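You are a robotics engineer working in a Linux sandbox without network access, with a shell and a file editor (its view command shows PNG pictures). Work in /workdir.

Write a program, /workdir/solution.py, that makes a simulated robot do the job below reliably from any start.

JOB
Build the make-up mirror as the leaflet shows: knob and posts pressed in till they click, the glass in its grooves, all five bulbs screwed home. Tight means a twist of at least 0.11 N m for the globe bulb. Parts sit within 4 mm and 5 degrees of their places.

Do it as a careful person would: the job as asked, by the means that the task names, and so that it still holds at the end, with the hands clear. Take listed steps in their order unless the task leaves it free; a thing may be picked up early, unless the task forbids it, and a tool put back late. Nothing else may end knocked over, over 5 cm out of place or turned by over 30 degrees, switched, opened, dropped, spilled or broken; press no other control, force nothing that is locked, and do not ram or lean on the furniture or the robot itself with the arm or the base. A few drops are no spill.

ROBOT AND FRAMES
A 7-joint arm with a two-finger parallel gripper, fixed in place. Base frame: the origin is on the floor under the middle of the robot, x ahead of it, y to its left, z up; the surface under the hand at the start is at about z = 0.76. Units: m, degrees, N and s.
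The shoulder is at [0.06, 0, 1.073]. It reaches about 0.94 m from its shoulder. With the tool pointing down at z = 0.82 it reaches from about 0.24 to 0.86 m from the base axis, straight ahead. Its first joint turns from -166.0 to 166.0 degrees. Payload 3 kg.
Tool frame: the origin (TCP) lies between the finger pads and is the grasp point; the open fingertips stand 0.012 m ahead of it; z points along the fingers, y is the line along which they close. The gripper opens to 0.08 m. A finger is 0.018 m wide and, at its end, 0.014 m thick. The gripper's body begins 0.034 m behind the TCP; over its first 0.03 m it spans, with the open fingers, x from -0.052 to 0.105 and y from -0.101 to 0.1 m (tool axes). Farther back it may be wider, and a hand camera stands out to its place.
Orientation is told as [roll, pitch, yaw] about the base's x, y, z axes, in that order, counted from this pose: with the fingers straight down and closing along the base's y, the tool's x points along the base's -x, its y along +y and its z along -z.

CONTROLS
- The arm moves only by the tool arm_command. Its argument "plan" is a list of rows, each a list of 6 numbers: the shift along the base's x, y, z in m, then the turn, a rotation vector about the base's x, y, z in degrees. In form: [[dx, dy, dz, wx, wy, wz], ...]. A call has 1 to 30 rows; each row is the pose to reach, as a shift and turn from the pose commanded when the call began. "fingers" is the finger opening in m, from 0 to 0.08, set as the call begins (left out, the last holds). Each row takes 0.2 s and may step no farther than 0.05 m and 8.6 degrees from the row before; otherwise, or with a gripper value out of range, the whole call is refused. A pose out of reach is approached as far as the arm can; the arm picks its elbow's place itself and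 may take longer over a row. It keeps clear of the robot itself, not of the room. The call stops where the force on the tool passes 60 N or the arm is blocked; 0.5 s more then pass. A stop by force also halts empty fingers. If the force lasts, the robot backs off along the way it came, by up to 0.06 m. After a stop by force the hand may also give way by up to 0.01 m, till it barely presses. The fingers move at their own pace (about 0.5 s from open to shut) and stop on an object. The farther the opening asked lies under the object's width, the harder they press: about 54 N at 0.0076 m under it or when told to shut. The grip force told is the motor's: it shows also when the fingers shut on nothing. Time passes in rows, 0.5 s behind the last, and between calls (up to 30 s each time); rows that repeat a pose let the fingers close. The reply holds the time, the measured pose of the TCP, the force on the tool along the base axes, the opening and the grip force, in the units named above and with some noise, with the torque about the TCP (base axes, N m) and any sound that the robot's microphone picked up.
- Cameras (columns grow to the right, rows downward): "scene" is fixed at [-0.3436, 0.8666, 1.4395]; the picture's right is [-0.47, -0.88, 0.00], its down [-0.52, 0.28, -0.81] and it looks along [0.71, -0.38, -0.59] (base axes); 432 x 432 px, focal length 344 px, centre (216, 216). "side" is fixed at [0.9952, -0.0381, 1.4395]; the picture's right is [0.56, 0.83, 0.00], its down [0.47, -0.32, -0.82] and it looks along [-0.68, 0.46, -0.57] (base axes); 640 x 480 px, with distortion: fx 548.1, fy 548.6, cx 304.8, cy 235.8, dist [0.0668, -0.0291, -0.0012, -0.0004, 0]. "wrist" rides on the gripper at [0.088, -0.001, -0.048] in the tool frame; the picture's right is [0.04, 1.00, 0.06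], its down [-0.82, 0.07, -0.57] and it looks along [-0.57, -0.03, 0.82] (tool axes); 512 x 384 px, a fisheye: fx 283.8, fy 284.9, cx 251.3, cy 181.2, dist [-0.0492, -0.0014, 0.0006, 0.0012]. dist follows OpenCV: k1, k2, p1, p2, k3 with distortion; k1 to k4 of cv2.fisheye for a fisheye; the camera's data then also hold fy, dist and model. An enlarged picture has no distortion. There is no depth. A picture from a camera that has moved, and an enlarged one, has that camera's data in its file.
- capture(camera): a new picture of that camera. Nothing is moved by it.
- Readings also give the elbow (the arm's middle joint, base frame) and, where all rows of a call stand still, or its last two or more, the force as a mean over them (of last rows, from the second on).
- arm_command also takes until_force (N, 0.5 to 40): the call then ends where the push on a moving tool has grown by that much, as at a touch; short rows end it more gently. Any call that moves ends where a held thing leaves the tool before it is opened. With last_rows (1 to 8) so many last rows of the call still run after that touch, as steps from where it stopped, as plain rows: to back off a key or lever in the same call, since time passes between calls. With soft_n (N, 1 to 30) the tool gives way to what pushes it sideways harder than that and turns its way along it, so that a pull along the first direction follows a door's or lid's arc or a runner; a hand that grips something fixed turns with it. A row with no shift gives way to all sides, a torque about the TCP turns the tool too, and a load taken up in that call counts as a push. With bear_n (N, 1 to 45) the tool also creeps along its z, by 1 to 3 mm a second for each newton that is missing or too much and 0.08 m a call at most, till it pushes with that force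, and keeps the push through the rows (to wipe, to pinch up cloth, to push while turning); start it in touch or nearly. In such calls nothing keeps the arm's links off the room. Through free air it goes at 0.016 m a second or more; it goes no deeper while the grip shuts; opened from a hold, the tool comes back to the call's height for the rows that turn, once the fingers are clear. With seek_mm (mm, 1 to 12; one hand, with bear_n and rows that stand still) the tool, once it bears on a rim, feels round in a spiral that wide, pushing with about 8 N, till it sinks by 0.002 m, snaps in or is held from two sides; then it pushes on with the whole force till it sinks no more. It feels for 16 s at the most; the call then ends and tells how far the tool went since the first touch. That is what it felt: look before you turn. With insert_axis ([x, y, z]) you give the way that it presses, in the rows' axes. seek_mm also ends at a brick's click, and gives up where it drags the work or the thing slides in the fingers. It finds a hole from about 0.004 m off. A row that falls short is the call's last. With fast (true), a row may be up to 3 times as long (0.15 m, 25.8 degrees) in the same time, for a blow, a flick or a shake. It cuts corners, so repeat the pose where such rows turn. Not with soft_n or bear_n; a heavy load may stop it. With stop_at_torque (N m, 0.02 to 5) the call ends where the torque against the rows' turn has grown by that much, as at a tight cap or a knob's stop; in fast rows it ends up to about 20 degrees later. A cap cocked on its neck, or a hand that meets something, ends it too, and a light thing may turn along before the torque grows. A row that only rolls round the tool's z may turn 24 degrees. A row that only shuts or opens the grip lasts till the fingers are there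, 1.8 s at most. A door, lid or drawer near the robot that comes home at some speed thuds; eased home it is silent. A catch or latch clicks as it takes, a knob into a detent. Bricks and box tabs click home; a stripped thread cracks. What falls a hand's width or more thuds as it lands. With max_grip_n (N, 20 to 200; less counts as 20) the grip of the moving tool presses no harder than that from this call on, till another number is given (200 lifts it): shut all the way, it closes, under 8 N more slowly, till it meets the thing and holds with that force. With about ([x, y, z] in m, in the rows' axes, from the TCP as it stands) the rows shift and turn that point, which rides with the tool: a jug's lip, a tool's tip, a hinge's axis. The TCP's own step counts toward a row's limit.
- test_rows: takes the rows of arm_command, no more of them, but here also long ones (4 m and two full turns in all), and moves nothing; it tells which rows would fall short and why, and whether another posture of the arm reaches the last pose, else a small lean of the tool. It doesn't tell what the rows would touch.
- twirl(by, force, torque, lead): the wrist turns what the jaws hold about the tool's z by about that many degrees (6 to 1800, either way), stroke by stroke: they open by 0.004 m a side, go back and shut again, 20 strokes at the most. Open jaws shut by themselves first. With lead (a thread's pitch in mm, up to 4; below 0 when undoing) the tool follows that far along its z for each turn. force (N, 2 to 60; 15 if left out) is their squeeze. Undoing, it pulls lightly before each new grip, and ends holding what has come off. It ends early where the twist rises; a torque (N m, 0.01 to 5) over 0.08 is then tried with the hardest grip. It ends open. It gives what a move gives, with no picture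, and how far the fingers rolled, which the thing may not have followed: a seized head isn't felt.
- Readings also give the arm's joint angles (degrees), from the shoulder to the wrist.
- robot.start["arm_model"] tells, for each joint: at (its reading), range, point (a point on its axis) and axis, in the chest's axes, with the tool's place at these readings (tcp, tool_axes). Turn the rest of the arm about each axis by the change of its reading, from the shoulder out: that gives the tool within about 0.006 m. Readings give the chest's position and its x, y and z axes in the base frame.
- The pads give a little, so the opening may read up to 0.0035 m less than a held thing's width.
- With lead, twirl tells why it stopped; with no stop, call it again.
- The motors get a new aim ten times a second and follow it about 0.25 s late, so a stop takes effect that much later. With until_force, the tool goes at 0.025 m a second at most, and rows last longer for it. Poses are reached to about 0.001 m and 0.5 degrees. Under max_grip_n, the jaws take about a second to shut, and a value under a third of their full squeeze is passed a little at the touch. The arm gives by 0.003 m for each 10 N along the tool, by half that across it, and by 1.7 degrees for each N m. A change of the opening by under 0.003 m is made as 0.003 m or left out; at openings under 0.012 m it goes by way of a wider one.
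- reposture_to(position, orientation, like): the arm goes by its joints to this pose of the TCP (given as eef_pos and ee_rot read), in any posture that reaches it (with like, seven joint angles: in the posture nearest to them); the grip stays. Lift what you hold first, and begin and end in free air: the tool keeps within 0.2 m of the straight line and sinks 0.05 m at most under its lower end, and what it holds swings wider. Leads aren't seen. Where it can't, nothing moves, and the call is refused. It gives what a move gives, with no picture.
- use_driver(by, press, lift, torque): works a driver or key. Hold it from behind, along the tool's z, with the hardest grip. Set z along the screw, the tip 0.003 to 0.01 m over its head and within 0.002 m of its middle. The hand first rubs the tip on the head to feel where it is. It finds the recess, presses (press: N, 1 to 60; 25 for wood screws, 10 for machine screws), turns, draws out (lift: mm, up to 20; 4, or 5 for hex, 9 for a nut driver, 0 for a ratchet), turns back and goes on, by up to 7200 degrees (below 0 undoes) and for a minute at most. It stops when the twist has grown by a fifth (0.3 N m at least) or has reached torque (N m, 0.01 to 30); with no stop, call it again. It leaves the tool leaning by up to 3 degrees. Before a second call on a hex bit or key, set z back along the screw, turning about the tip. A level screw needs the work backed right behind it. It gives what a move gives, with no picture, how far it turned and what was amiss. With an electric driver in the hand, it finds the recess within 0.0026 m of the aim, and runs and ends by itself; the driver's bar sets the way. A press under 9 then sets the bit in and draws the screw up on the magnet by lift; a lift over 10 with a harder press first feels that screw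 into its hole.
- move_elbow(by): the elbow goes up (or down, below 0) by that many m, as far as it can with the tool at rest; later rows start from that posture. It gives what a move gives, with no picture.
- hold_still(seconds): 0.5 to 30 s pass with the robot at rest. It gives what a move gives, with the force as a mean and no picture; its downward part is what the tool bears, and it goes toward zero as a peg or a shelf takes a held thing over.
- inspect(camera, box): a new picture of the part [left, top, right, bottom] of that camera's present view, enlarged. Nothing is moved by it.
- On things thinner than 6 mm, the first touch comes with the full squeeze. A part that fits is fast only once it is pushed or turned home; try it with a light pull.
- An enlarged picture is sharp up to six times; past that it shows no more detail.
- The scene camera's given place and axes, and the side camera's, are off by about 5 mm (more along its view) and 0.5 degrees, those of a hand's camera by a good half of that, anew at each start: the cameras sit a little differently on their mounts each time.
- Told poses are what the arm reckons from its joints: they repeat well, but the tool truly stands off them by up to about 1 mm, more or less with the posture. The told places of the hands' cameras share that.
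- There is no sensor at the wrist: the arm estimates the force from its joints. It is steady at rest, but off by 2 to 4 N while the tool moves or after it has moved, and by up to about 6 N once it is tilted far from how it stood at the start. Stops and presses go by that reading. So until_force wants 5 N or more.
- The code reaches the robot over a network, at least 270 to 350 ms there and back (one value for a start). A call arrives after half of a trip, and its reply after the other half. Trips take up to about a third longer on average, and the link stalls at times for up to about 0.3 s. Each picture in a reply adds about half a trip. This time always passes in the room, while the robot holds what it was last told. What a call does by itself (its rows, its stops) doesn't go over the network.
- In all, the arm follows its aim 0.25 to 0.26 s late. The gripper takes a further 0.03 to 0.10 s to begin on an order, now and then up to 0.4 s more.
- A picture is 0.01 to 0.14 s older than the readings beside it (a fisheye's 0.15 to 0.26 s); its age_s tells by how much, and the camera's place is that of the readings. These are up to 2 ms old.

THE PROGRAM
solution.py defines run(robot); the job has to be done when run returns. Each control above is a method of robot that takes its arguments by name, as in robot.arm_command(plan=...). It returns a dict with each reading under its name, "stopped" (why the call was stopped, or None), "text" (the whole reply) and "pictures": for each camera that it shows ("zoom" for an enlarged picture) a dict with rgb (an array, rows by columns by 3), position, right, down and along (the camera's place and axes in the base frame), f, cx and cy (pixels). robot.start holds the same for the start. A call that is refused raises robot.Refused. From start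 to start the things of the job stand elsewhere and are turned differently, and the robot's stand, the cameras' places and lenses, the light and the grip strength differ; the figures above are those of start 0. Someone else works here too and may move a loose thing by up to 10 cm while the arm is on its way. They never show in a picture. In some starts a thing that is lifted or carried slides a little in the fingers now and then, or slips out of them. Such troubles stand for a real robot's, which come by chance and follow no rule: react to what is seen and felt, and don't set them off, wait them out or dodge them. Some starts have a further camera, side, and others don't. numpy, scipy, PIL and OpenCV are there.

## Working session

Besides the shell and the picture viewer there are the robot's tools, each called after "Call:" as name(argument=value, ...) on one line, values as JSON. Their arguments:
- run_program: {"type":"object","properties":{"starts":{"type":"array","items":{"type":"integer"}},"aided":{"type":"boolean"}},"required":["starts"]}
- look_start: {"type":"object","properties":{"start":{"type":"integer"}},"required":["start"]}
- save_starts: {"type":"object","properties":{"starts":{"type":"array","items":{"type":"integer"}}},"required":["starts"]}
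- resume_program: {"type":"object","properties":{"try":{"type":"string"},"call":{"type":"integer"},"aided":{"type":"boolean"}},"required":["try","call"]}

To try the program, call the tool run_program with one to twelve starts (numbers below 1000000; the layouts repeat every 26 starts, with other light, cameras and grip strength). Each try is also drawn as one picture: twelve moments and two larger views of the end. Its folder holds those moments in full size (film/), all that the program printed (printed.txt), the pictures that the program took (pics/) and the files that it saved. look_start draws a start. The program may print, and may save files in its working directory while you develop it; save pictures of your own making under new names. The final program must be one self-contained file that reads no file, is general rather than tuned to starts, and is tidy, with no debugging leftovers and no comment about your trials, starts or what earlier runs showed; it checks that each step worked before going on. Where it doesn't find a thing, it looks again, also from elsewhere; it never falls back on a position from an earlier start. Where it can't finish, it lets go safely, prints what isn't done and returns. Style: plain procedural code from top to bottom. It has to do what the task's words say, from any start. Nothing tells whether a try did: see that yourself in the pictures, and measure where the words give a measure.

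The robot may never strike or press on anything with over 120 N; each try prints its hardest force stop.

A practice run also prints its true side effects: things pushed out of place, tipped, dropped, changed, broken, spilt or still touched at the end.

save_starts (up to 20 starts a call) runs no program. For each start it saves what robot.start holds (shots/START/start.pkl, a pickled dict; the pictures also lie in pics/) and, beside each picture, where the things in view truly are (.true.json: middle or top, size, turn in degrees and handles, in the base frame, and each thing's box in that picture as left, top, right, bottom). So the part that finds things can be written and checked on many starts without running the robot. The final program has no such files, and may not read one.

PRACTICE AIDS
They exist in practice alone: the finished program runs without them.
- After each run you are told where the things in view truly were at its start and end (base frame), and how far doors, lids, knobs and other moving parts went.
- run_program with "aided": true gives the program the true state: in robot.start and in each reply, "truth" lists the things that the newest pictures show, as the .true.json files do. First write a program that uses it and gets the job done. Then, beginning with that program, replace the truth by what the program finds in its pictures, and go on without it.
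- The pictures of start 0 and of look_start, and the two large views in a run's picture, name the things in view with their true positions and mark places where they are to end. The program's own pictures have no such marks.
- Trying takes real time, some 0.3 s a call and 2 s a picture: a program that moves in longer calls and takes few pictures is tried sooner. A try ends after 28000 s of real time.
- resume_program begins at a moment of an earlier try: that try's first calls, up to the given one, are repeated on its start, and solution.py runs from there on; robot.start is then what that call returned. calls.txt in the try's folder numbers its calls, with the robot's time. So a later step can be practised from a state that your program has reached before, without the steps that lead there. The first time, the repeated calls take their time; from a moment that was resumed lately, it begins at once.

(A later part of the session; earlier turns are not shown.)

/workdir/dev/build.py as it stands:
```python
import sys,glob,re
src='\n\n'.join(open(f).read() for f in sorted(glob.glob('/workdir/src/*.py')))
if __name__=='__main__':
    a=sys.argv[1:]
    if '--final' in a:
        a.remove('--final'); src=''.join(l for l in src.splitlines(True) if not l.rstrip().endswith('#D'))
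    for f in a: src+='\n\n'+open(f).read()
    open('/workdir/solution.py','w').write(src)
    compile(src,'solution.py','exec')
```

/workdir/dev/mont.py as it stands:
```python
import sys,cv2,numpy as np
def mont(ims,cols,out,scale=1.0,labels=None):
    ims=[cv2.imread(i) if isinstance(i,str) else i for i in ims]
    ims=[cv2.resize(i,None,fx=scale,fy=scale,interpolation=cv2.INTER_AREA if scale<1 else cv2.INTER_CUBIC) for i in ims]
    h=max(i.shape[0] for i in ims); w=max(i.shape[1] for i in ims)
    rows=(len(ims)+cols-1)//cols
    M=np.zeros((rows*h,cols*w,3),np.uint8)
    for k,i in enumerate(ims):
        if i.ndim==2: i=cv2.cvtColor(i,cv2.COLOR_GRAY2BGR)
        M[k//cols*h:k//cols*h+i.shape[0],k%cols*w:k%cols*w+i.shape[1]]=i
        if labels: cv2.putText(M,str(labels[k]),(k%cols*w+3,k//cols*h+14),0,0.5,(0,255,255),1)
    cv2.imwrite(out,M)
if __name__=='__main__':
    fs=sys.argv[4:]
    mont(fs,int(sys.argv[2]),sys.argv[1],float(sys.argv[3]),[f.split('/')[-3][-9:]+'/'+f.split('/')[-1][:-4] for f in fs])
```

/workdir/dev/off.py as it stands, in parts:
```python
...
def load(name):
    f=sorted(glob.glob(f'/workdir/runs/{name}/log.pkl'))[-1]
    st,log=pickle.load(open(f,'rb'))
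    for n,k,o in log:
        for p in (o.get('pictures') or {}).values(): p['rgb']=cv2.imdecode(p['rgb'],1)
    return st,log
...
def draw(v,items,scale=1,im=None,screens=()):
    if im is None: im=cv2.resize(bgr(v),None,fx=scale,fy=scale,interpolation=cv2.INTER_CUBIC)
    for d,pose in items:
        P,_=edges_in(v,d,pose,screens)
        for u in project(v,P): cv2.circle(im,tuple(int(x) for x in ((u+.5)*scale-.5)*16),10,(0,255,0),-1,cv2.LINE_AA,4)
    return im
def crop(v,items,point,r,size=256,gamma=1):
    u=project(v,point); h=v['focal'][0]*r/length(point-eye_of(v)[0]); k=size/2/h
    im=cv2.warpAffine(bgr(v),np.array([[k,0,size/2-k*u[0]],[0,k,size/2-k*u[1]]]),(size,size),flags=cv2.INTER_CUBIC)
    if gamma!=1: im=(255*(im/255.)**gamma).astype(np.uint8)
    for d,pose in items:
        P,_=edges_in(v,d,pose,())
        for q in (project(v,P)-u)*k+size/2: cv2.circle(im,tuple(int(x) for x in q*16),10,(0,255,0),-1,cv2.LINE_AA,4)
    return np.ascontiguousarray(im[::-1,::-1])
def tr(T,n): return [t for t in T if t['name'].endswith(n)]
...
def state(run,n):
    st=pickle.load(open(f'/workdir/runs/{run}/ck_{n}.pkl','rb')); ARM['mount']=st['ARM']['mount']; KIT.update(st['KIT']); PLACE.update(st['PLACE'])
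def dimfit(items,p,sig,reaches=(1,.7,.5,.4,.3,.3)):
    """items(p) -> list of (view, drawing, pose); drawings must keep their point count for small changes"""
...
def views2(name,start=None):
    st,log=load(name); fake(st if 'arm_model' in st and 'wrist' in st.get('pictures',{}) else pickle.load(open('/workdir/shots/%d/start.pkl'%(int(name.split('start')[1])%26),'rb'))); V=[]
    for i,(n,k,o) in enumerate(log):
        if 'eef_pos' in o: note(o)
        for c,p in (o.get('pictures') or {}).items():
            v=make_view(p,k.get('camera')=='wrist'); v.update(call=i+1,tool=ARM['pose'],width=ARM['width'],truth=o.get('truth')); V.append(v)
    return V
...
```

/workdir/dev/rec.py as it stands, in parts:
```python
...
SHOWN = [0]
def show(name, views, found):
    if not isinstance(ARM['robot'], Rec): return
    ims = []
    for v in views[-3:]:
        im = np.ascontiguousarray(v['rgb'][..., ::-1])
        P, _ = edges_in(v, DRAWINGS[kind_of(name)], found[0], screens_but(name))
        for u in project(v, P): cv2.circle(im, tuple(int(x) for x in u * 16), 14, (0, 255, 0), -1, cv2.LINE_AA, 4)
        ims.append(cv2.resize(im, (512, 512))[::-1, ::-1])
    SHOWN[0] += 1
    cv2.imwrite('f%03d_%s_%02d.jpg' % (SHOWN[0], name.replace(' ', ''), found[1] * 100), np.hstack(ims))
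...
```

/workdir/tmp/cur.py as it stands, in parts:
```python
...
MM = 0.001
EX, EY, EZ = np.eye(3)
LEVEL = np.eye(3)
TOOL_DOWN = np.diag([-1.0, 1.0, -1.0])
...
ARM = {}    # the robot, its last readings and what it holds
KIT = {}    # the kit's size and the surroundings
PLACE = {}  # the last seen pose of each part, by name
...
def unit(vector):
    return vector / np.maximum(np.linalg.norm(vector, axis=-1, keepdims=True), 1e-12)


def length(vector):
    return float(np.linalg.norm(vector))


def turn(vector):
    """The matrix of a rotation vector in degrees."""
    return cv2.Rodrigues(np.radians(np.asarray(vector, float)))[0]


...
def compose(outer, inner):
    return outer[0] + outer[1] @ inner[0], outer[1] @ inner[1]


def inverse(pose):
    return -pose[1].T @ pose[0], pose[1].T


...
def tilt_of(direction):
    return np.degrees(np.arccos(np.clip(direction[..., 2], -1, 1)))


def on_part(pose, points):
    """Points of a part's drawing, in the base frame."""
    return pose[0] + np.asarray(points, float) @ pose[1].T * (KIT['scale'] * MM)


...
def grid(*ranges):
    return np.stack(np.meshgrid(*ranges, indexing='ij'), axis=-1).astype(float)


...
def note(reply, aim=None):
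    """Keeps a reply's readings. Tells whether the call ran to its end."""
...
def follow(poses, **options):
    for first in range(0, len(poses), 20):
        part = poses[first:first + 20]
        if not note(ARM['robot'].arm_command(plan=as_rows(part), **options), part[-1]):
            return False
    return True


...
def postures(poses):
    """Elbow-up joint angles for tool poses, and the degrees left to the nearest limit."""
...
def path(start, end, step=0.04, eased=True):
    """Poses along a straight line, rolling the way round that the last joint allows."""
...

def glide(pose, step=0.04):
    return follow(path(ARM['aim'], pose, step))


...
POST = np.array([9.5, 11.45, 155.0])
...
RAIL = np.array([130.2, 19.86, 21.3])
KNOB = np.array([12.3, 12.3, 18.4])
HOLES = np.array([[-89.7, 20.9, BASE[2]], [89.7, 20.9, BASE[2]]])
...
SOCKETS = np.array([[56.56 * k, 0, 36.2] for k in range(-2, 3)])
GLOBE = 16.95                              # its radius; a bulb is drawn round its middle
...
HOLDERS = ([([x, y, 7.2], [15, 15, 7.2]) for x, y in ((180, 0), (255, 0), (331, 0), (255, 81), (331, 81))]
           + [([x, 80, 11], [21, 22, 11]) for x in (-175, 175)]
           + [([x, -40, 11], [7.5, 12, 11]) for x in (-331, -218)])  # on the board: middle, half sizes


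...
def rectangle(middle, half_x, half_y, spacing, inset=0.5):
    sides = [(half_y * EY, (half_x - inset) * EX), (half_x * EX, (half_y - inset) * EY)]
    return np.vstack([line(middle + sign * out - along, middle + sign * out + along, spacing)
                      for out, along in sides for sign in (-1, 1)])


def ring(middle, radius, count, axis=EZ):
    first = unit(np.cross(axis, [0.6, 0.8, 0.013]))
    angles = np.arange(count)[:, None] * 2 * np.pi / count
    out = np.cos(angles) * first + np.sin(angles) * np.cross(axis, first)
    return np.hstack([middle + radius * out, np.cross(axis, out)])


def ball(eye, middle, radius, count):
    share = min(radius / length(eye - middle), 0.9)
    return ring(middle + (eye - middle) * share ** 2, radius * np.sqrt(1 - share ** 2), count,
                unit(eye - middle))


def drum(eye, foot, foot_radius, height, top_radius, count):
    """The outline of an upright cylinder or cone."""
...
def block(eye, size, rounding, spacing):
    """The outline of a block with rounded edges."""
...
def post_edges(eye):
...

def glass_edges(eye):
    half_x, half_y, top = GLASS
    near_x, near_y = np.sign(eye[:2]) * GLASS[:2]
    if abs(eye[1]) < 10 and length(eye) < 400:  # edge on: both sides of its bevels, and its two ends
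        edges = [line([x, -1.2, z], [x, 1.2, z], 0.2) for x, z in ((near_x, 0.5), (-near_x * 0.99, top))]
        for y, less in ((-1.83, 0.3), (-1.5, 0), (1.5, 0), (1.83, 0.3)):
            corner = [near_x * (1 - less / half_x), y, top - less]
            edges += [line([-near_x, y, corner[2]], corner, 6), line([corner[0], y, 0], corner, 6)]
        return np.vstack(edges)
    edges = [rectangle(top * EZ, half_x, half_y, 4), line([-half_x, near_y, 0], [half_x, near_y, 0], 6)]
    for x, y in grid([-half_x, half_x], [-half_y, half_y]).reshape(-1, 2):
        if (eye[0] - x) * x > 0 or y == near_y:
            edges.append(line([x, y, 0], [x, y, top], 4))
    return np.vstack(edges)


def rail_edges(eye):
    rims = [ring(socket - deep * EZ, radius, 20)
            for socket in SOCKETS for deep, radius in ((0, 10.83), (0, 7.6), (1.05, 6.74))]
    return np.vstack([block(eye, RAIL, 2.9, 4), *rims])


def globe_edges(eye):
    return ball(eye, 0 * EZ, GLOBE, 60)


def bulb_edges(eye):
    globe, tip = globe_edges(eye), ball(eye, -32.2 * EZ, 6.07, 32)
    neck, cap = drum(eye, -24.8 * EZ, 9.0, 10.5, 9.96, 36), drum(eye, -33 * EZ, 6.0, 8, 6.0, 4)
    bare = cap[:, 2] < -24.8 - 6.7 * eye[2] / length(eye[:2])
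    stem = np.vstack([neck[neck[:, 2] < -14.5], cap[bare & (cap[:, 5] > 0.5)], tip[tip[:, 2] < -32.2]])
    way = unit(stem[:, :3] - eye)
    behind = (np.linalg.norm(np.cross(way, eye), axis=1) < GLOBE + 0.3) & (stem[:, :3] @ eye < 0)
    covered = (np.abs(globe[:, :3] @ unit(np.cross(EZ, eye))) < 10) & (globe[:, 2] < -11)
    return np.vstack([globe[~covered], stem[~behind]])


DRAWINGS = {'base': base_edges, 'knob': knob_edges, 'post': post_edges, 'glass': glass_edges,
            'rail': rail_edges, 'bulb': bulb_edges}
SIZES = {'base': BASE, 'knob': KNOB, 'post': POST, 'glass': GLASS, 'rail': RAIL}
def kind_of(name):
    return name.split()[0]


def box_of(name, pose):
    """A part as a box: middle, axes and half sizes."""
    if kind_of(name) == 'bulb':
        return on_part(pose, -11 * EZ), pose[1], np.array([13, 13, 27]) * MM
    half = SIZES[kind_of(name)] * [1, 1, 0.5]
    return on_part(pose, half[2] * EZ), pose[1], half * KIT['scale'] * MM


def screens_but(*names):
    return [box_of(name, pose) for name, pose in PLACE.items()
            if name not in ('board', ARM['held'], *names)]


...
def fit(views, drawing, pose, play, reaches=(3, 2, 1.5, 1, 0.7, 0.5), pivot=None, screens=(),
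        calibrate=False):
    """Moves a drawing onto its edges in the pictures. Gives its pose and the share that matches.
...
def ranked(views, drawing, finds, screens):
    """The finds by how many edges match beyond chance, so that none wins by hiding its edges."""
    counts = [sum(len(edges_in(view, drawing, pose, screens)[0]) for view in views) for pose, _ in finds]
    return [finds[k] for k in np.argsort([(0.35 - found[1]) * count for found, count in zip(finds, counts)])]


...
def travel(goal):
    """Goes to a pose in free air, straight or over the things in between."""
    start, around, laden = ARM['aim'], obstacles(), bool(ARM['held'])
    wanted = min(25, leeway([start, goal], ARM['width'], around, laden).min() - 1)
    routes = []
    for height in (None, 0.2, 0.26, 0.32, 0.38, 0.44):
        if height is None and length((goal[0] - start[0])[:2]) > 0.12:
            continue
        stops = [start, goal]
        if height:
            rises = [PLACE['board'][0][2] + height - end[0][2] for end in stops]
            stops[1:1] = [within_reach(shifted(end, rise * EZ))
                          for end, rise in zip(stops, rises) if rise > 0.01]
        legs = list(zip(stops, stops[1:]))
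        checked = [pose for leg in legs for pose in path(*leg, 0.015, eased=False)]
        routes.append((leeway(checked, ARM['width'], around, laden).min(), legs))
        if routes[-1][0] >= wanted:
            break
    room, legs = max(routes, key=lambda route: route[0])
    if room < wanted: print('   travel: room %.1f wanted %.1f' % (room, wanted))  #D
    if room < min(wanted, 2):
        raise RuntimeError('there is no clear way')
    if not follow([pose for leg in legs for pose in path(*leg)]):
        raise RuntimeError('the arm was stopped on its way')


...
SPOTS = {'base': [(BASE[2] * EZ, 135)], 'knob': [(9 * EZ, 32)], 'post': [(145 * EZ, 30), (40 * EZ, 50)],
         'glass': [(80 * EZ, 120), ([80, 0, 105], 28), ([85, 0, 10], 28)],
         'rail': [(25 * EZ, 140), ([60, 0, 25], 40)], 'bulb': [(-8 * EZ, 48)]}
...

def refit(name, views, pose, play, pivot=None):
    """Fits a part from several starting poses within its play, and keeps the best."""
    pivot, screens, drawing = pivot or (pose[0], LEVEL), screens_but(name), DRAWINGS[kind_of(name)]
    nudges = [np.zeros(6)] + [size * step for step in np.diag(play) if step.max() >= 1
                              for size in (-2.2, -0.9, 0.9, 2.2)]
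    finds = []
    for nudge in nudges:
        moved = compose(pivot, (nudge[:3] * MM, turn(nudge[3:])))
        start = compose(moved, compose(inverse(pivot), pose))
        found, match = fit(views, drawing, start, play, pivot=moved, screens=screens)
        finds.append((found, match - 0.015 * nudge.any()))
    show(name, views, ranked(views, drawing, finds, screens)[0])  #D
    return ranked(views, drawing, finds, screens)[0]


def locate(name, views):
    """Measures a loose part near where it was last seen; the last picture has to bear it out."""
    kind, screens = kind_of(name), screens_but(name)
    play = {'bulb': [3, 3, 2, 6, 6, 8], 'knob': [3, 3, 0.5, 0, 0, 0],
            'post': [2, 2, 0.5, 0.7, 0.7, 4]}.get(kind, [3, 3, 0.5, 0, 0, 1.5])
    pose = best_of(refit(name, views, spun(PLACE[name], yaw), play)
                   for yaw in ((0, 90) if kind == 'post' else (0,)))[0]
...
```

View /workdir/tmp/m.png

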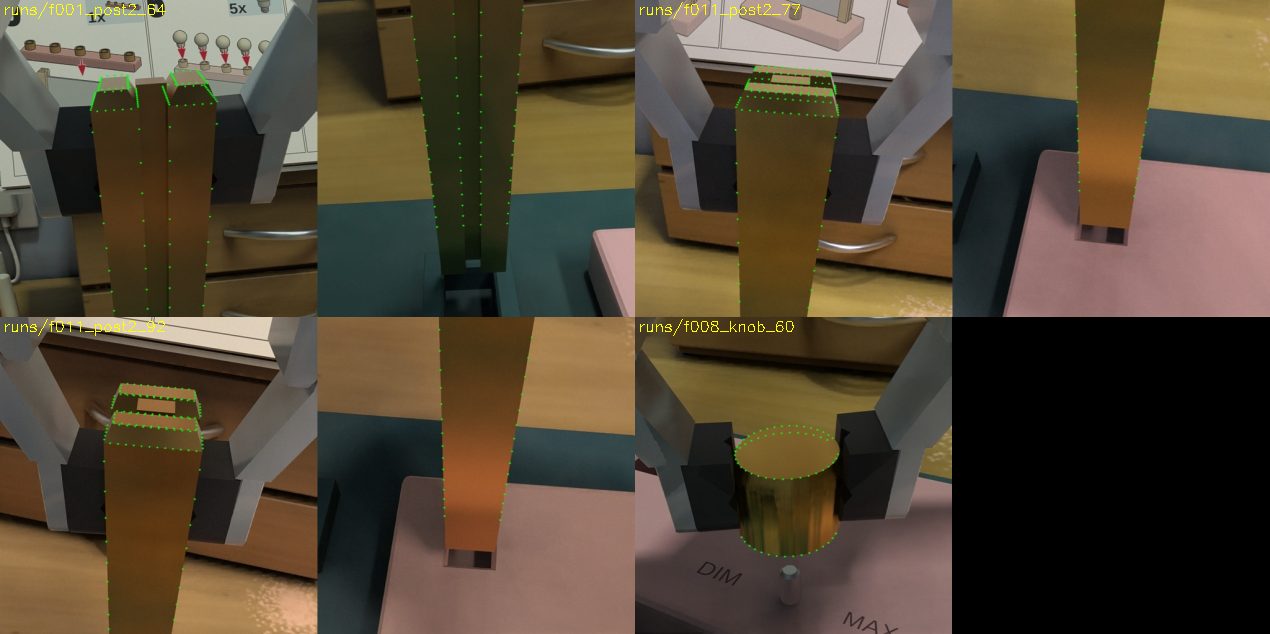

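```bash
cd /workdir; cat >> dev/off.py <<'E'
import re
def held_views(run,kind):
    """(name, checkpoint state, in-hand views, pose by the pick's grip) for each pick of a kind in a run"""
    V=views2(run)
    for name,ck in re.findall(r'== (%s[ \d]*) held: call (\d+)'%kind,open(f'/workdir/runs/{run}/printed.txt').read()):
        S=pickle.load(open(f'/workdir/runs/{run}/ck_{ck}.pkl','rb')); state(run,ck); grip=S['ARM']['grip']
        skip={'glass':4,'rail':4,'bulb':3}.get(kind,2)
        vs=[v for v in V if v['call']>int(ck)][skip:skip+len(SPOTS[kind])]
        if vs and not vs[0]['model']: yield name,S,vs,compose(vs[0]['tool'],grip)
E
cat > tmp/t1.py <<'E'
exec(open('/workdir/dev/off.py').read())
def foot(z):
    def d(eye):
        e=np.vstack([rectangle(np.array([0,s*7.14,z]),9.5,4.31,1.0,1.) for s in (-1,1)])
        near=((np.abs(e[:,0])==9.5)&((eye[0]-e[:,0])*e[:,0]>40))|((np.abs(e[:,1])>11.4)&((eye[1]-e[:,1])*e[:,1]>40))
        return e[near]
    return d
def knob(p): return lambda eye: np.vstack([ring(p[0]*EZ,p[1],40),drum(eye,p[2]*EZ,p[3],p[4]-p[2],p[3],40)])
ims=[]
for s in range(5):
    run='019_start%d'%s
    for name,S,vs,pose in held_views(run,'post'):
        print(run,name,dimfit(lambda q:[(vs[1],foot(q[0]),pose)],[1],[3],(2,1.5,1,.5)))
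    for name,S,vs,pose in held_views(run,'knob'):
        q=dimfit(lambda q:[(vs[0],knob(q),pose)],[18.4,10.9,0,12.3,16.2],[1,1,.01,1,1]); print(run,name,q,S['ARM']['gripped']/KIT['scale'])
        ims.append(crop(vs[0],[(knob_edges,pose)],on_part(pose,9*EZ),0.02,400,0.6))
cv2.imwrite('tmp/m.png',np.hstack(ims[:3]))
E
python tmp/t1.py
```

```text
019_start0 post 2 (array([-1.52]), np.float64(0.01929487620435248))
019_start0 post 1 (array([-0.01]), np.float64(0.02975036355131121))
019_start0 knob (array([18.13, 10.77,  0.  , 12.03, 17.45]), np.float64(0.06210109862357486)) 0.02284421765560124
019_start1 post 2 (array([0.24]), np.float64(0.02542955524452185))
019_start1 post 1 (array([1.2]), np.float64(0.03807184276580418))
019_start1 knob (array([18.07, 10.97,  0.  , 12.35, 17.28]), np.float64(0.09092744728669604)) 0.022805240079438092
019_start2 post 1 (array([0.48]), np.float64(0.021961515374375507))
019_start2 post 2 (array([1.05]), np.float64(0.023341875584511854))
019_start2 knob (array([18.43, 10.89,  0.  , 12.05, 17.2 ]), np.float64(0.0555480055342871)) 0.02303454429007392
019_start3 post 2 (array([-0.34]), np.float64(0.033239927107897436))
019_start3 post 1 (array([-1.48]), np.float64(0.038666136391827706))
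019_start3 knob (array([17.91, 11.82, -0.  , 13.05, 16.36]), np.float64(0.06325908782510803)) 0.02332931377656188
019_start4 post 2 (array([0.61]), np.float64(0.02870620293341442))
019_start4 post 1 (array([0.46]), np.float64(0.03693602863816221))
019_start4 knob (array([18.28, 10.76,  0.  , 12.16, 17.48]), np.float64(0.07608577106265829)) 0.023235140732183947
```

View /workdir/tmp/m.png

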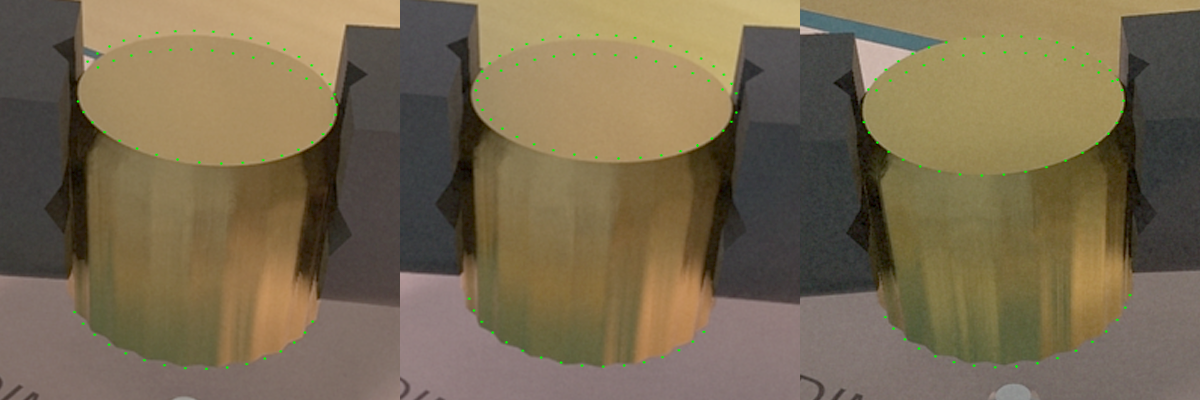

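```bash
cd /workdir; cat > dev/ed.py <<'E'
def sub(f,a,b):
    p='/workdir/src/'+f+'.py'; s=open(p).read(); assert s.count(a)==1,(f,a[:60],s.count(a)); open(p,'w').write(s.replace(a,b))
def func(f,name,new):
    """replaces a top-level function"""
    import re
    p='/workdir/src/'+f+'.py'; s=open(p).read(); a=s.index('def %s('%name); m=re.search(r'\n\n\n',s[a:]); b=a+m.start()+1 if m else len(s)
    open(p,'w').write(s[:a]+new.strip('\n')+'\n'+s[b:] if new else s[:a]+s[b+2:])
E
cat > tmp/e.py <<'E'
exec(open('/workdir/dev/ed.py').read())
# ---- posture
sub('b_arm','''def glide(pose''','''def raise_elbow():
    """Brings the arm back to the posture that is planned with, in steps that leave the tool at rest."""
    aim = ARM['aim']
    wanted = postures([aim])[0][0]
    angles = Rotation.from_matrix(aim[1] @ TOOL_DOWN).as_euler('xyz', degrees=True)
    steps = round(np.abs(wanted - ARM['joints']).max() / 14)
    for like in np.linspace(ARM['joints'], wanted, steps + 1)[1:]:
        try:
            note(ARM['robot'].reposture_to(position=aim[0].tolist(), orientation=angles.tolist(),
                                           like=like.tolist()), aim)
        except ARM['robot'].Refused:
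            print('   reposture refused', ARM['joints'], wanted)  #D
            return


def glide(pose''')
sub('f_move','''    if not follow([pose for leg in legs for pose in path(*leg)]):
        raise RuntimeError('the arm was stopped on its way')
''','''    for _, stop in legs:
        if not glide(stop):
            raise RuntimeError('the arm was stopped on its way')
        raise_elbow()
''')
# ---- drawings
sub('d_parts','''           + [([x, 80, 11], [21, 22, 11]) for x in (-175, 175)]
           + [([x, -40, 11], [7.5, 12, 11]) for x in (-331, -218)])  # on the board: middle, half sizes
''','''           + [([x, 81, 6], [19, 21, 6]) for x in (-175, 175)]
           + [([x, -38, 11], [7.5, 12.5, 11]) for x in (-331, -218)])  # on the board: middle, half sizes
CLIPS = np.array([-274.3, -38, 0])         # the middle between the two that are for the glass
''')
func('d_parts','knob_edges','''
def clips_edges(eye):
    return np.vstack([rectangle(middle, 7.05, 4.7, 1.5, 1)
                      for middle in grid([-56.55, 56.55], [-7.65, 7.65], [22]).reshape(-1, 3)])


def knob_edges(eye):
    body = drum(eye, 0 * EZ, 12.1, 16.2, 12.1, 40)
    from_above = eye[2] > 1.7 * length(eye[:2])
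    return np.vstack([ring(KNOB[2] * EZ, 10.85, 40), body[from_above | (body[:, 2] < 16)]])
''')
sub('d_parts',"KNOB = np.array([12.3, 12.3, 18.4])","KNOB = np.array([12.3, 12.3, 18.3])")
sub('d_parts','''def glass_edges(eye):''','''def held_post_edges(eye):
    foot = np.vstack([rectangle(sign * 7.14 * EY, POST[0], 4.31, 0.7, 1) for sign in (-1, 1)])
    outer = np.sign(foot[:, :2]) * (np.abs(foot[:, :2]) > POST[:2] - 0.1)
    return np.vstack([post_edges(eye), foot[outer @ eye[:2] > 20]])


def glass_edges(eye):''')
func('d_parts','rail_edges','''
def rail_edges(eye):
    edges = [block(eye, RAIL, 2.9, 4)]
    for socket in SOCKETS:
        steep = unit(eye - socket)[2]
        if steep > 0.25:
            edges += [ring(socket - deep * EZ, radius, 20)
                      for deep, radius in ((0, 10.83), (0, 7.6), (1.05, 6.74))]
        if steep < 0.6:
            edges.append(drum(eye, socket - 14.9 * EZ, 10.83, 14.9, 10.83, 20))
    return np.vstack(edges)
''')
func('d_parts','bulb_edges','''
def bulb_edges(eye):
    globe, tip, rim = globe_edges(eye), ball(eye, -32.2 * EZ, 6.07, 32), ring(-24.8 * EZ, 9.0, 48)
    neck, cap = drum(eye, -24.8 * EZ, 9.0, 10.5, 9.96, 4), drum(eye, -33 * EZ, 6.0, 8, 6.0, 4)
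    side, slope = unit(np.cross(EZ, eye)), (eye[2] + 24.8) / length(eye[:2])
    bare = cap[:, 2] < -24.8 - 6.7 * slope
    clear = (rim[:, :2] @ eye[:2] > 0) | ((slope < -0.05) & (np.abs(rim[:, :3] @ side) > 6.6))
    stem = np.vstack([neck[neck[:, 5] > 0.5], rim[clear], cap[bare & (cap[:, 5] > 0.5)], tip[tip[:, 2] < -32.2]])
    way = unit(stem[:, :3] - eye)
    behind = (np.linalg.norm(np.cross(way, eye), axis=1) < GLOBE + 0.3) & (stem[:, :3] @ eye < 0)
    covered = (np.abs(globe[:, :3] @ side) < 10) & (globe[:, 2] < -11)
    return np.vstack([globe[~covered], stem[~behind]])
''')
sub('d_parts',"'rail': rail_edges, 'bulb': bulb_edges}","'rail': rail_edges, 'bulb': bulb_edges, 'clips': clips_edges}")
func('h_hand','refit','''
def refit(name, views, pose, play, pivot=None):
    """Fits a part from starting poses within its play, and again round the best while that gains."""
    screens, drawing = screens_but(name), DRAWINGS[kind_of(name)]
    if name == ARM['held'] and kind_of(name) == 'post':
        drawing = held_post_edges
    hinge = compose(inverse(pose), pivot or (pose[0], LEVEL))
    nudges = [np.zeros(6)] + [size * step for step in np.diag(play) if step.max() >= 1
                              for size in (-2.2, -0.9, 0.9, 2.2)]
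    for _ in range(4):
        finds = []
        for nudge in nudges:
            moved = compose(compose(pose, hinge), (nudge[:3] * MM, turn(nudge[3:])))
            found, match = fit(views, drawing, compose(moved, inverse(hinge)), play, pivot=moved, screens=screens)
            finds.append((found, match - 0.015 * nudge.any()))
        pose, match = ranked(views, drawing, finds, screens)[0]
        if match < finds[0][1] + 0.03:
            break
    show(name, views, (pose, match), drawing)  #D
    return pose, match
''')
E
python tmp/e.py; sed -i 's/def show(name, views, found):/def show(name, views, found, drawing):/; s/edges_in(v, DRAWINGS\[kind_of(name)\], found\[0\]/edges_in(v, drawing, found[0]/' dev/rec.py
cat > tmp/t1.py <<'E'
exec(open('/workdir/dev/off.py').read())
def tv(name,v,pose):
    c = on_part(pose, {'base': 20.1, 'knob': 9.2, 'post': 77.5, 'glass': 60, 'rail': 18.1, 'bulb': -10.5}[kind_of(name)] * EZ)
    t = min(tr(v['truth'],kind_of(name)), key=lambda t: length(t['centre'] - c))
    return '%s tilt %d/%.1f' % (np.round((t['centre'] - c) * 1000, 1), t['tilt'], tilt_of(pose[1][:, 2]))
ims=[]
for s in map(int,sys.argv[2:]):
    run='019_start%d'%s
    for name,S,vs,pose in held_views(run,sys.argv[1]):
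        ARM['held']=name
        play = [2, 0.4, 2, 4, 5, 4] if kind_of(name) == 'bulb' else [2, 0.4, 2, 0.5, 2, 0.5]
        f,m=refit(name,vs,pose,play,vs[0]['tool']); ARM['held']=None
        print(run,name,(f[0]-pose[0])@vs[0]['tool'][1]*1e3,'%.2f'%m,tv(name,vs[0],f),'| prior',tv(name,vs[0],pose))
        if kind_of(name)=='bulb':
            vs[0]['screens'].append(box_of(name,f))
            r,m=refit('rail',vs,PLACE['rail'],[1,1,1,0,0,.3],(f[0],LEVEL)); print('      rail',(r[0]-PLACE['rail'][0])*1e3,'%.2f'%m,tv('rail',vs[0],r))
            ims.append(draw(vs[0],[(bulb_edges,f),(rail_edges,r)],screens=screens_but('rail',name))[::-1,::-1])
if ims: cv2.imwrite('tmp/m.png',np.hstack(ims[-5:-2]))
E
python tmp/t1.py bulb 0 3 4 > tmp/o0 & (python tmp/t1.py knob 0 1 2 3 4 5;  python tmp/t1.py post 0 1 3 ) > tmp/o1; wait; cat tmp/o0 tmp/o1
```

```text
019_start0 bulb 3 [-0.98  0.41  0.75] 0.88 [ 0.7 -0.   0.7] tilt 0/0.5 | prior [0.3 1.1 0.1] tilt 0/0.2
      rail [ 0.27  1.7  -0.24] 0.86 [ 1.2 -0.1  0.5] tilt 0/0.0
019_start0 bulb 1 [-0.51  0.1   0.39] 0.87 [ 1.  -1.3  0. ] tilt 2/3.2 | prior [ 0.9 -0.1  0.2] tilt 2/0.3
      rail [ 0.73 -0.01  0.06] 0.77 [ 0.7 -0.5  0.2] tilt 0/0.0
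019_start0 bulb 4 [-2.13  0.07 -0.07] 0.87 [ 0.3 -2.   0.2] tilt 1/2.7 | prior [-0.1 -0.3  2. ] tilt 1/0.2
      rail [-1.07 -0.33  0.15] 0.76 [1.3 0.  0.1] tilt 0/0.0
019_start0 bulb 5 [-0.35  0.29 -0.14] 0.89 [ 1.1  0.2 -0.5] tilt 2/1.8 | prior [ 0.8 -0.2 -0.1] tilt 2/0.3
      rail [ 4.34  1.06 -0.57] 0.93 [-3.3 -0.8  0.8] tilt 0/0.0
019_start0 bulb 2 [ 1.13 -0.2   0.16] 0.90 [ 0.3 -0.3 -0.3] tilt 0/1.1 | prior [ 0.6 -0.6 -1.4] tilt 0/0.2
      rail [-1.08 -3.24  0.15] 0.99 [2.  2.9 0.1] tilt 0/0.0
019_start3 bulb 2 [-0.59  0.26  0.81] 0.83 [ 0.  -1.   1.8] tilt 0/0.9 | prior [-0.2 -0.4  1.1] tilt 0/0.1
      rail [-0.22  0.65 -0.58] 0.80 [0.9 0.4 0.8] tilt 0/0.0
019_start3 bulb 3 [ 0.38 -0.07  0.11] 0.88 [ 0.7 -0.4  1. ] tilt 0/0.7 | prior [ 0.9 -0.4  0.6] tilt 0/0.2
      rail [-0.78  0.61 -0.53] 0.91 [ 1.6 -0.2  0.8] tilt 0/0.0
019_start3 bulb 1 [-1.48  0.21  1.84] 0.83 [ 0.1 -2.7 -0.5] tilt 3/2.0 | prior [ 0.  -0.8 -0.1] tilt 3/0.3
      rail [ 0.21  2.03 -0.47] 0.75 [-0.1 -1.6  0.7] tilt 0/0.0
019_start4 bulb 1 [-0.76  0.24  0.77] 0.86 [-1.2 -1.9 -0.3] tilt 3/3.6 | prior [-0.9 -1.5 -0.4] tilt 3/0.2
      rail [1.46 1.9  0.6 ] 0.78 [-0.4 -1.9 -0.5] tilt 0/0.0
019_start4 bulb 2 [-1.14  0.09  1.07] 0.84 [-0.4 -2.   0.3] tilt 1/1.3 | prior [ 0.3 -1.   0.8] tilt 1/0.0
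      rail [-4.3   1.13 -0.22] 0.53 [-6.  -2.1  0.4] tilt 0/0.0
019_start4 bulb 5 [-0.78 -0.11  0.51] 0.78 [1.  0.4 1.9] tilt 2/2.1 | prior [0.5 1.3 2.6] tilt 2/0.2
      rail [ 0.52 -0.28  1.93] 0.45 [-0.2  2.6 -1.8] tilt 0/0.0
019_start0 knob [-0.53 -0.12  0.44] 0.96 [ 0.6 -0.7  1.4] tilt 0/0.1 | prior [ 0.9 -0.2  1. ] tilt 0/0.1
019_start1 knob [-0.18  0.36  0.37] 0.94 [-0.1 -0.8  0.8] tilt 0/0.3 | prior [-0.4 -0.5  0.5] tilt 0/0.2
019_start2 knob [-0.02 -0.02 -0.15] 0.86 [-0.2 -0.1  0.7] tilt 0/0.1 | prior [-0.2 -0.1  0.9] tilt 0/0.1
019_start3 knob [ 0.34 -0.53  0.55] 0.87 [ 0.  -0.1  1.6] tilt 0/0.4 | prior [ 0.6 -0.4  1. ] tilt 0/0.3
019_start4 knob [ 0.31  0.22 -0.19] 0.86 [ 0.3 -0.7  1.5] tilt 0/0.1 | prior [-0.  -0.6  1.7] tilt 0/0.1
019_start5 knob [-0.35 -0.42 -0.15] 0.76 [-0.4 -0.8  0.2] tilt 0/0.1 | prior [ 0.1 -0.6  0.4] tilt 0/0.1
019_start0 post 2 [0.52 0.4  0.3 ] 0.93 [ 0.3 -0.5  0.6] tilt 0/0.3 | prior [-0.3 -0.5  0.3] tilt 0/0.2
019_start0 post 1 [-0.3  -0.36  0.74] 0.91 [0.3 0.2 0.6] tilt 0/0.2 | prior [ 0.5  0.5 -0.2] tilt 0/0.2
019_start1 post 2 [ 0.01 -0.26 -0.3 ] 0.81 [-0.2 -0.3 -0.4] tilt 0/0.3 | prior [-0.1 -0.3 -0.1] tilt 0/0.2
019_start1 post 1 [-0.73 -0.04  0.59] 0.90 [-0.3 -1.  -0.2] tilt 0/0.3 | prior [ 0.3 -0.6 -0.8] tilt 0/0.3
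019_start3 post 2 [-0.13 -0.07  0.69] 0.82 [-0.8 -0.4  0.8] tilt 1/0.4 | prior [-0.7 -0.2  0.1] tilt 1/0.3
019_start3 post 1 [ 0.53 -0.12  0.27] 0.84 [-0.8  0.4  1. ] tilt 0/0.1 | prior [-0.9  0.   0.7] tilt 0/0.1
```

```bash
cd /workdir && wc -l src/*.py dev/*.py
```

```text
   97 src/a_head.py
  122 src/b_arm.py
  111 src/c_cam.py
  201 src/d_parts.py
   87 src/e_fit.py
  104 src/f_move.py
  257 src/g_find.py
  267 src/h_hand.py
  121 src/i_steps.py
   63 src/j_room.py
   62 src/k_run.py
    9 dev/build.py
    7 dev/ed.py
   83 dev/eng.py
    6 dev/full.py
   14 dev/joints.py
   48 dev/lib0.py
   23 dev/lst.py
   19 dev/m1.py
   35 dev/m2.py
   15 dev/mont.py
   12 dev/moved.py
   95 dev/off.py
   63 dev/rec.py
    7 dev/resume.py
   10 dev/tail.py
 1938 total
```

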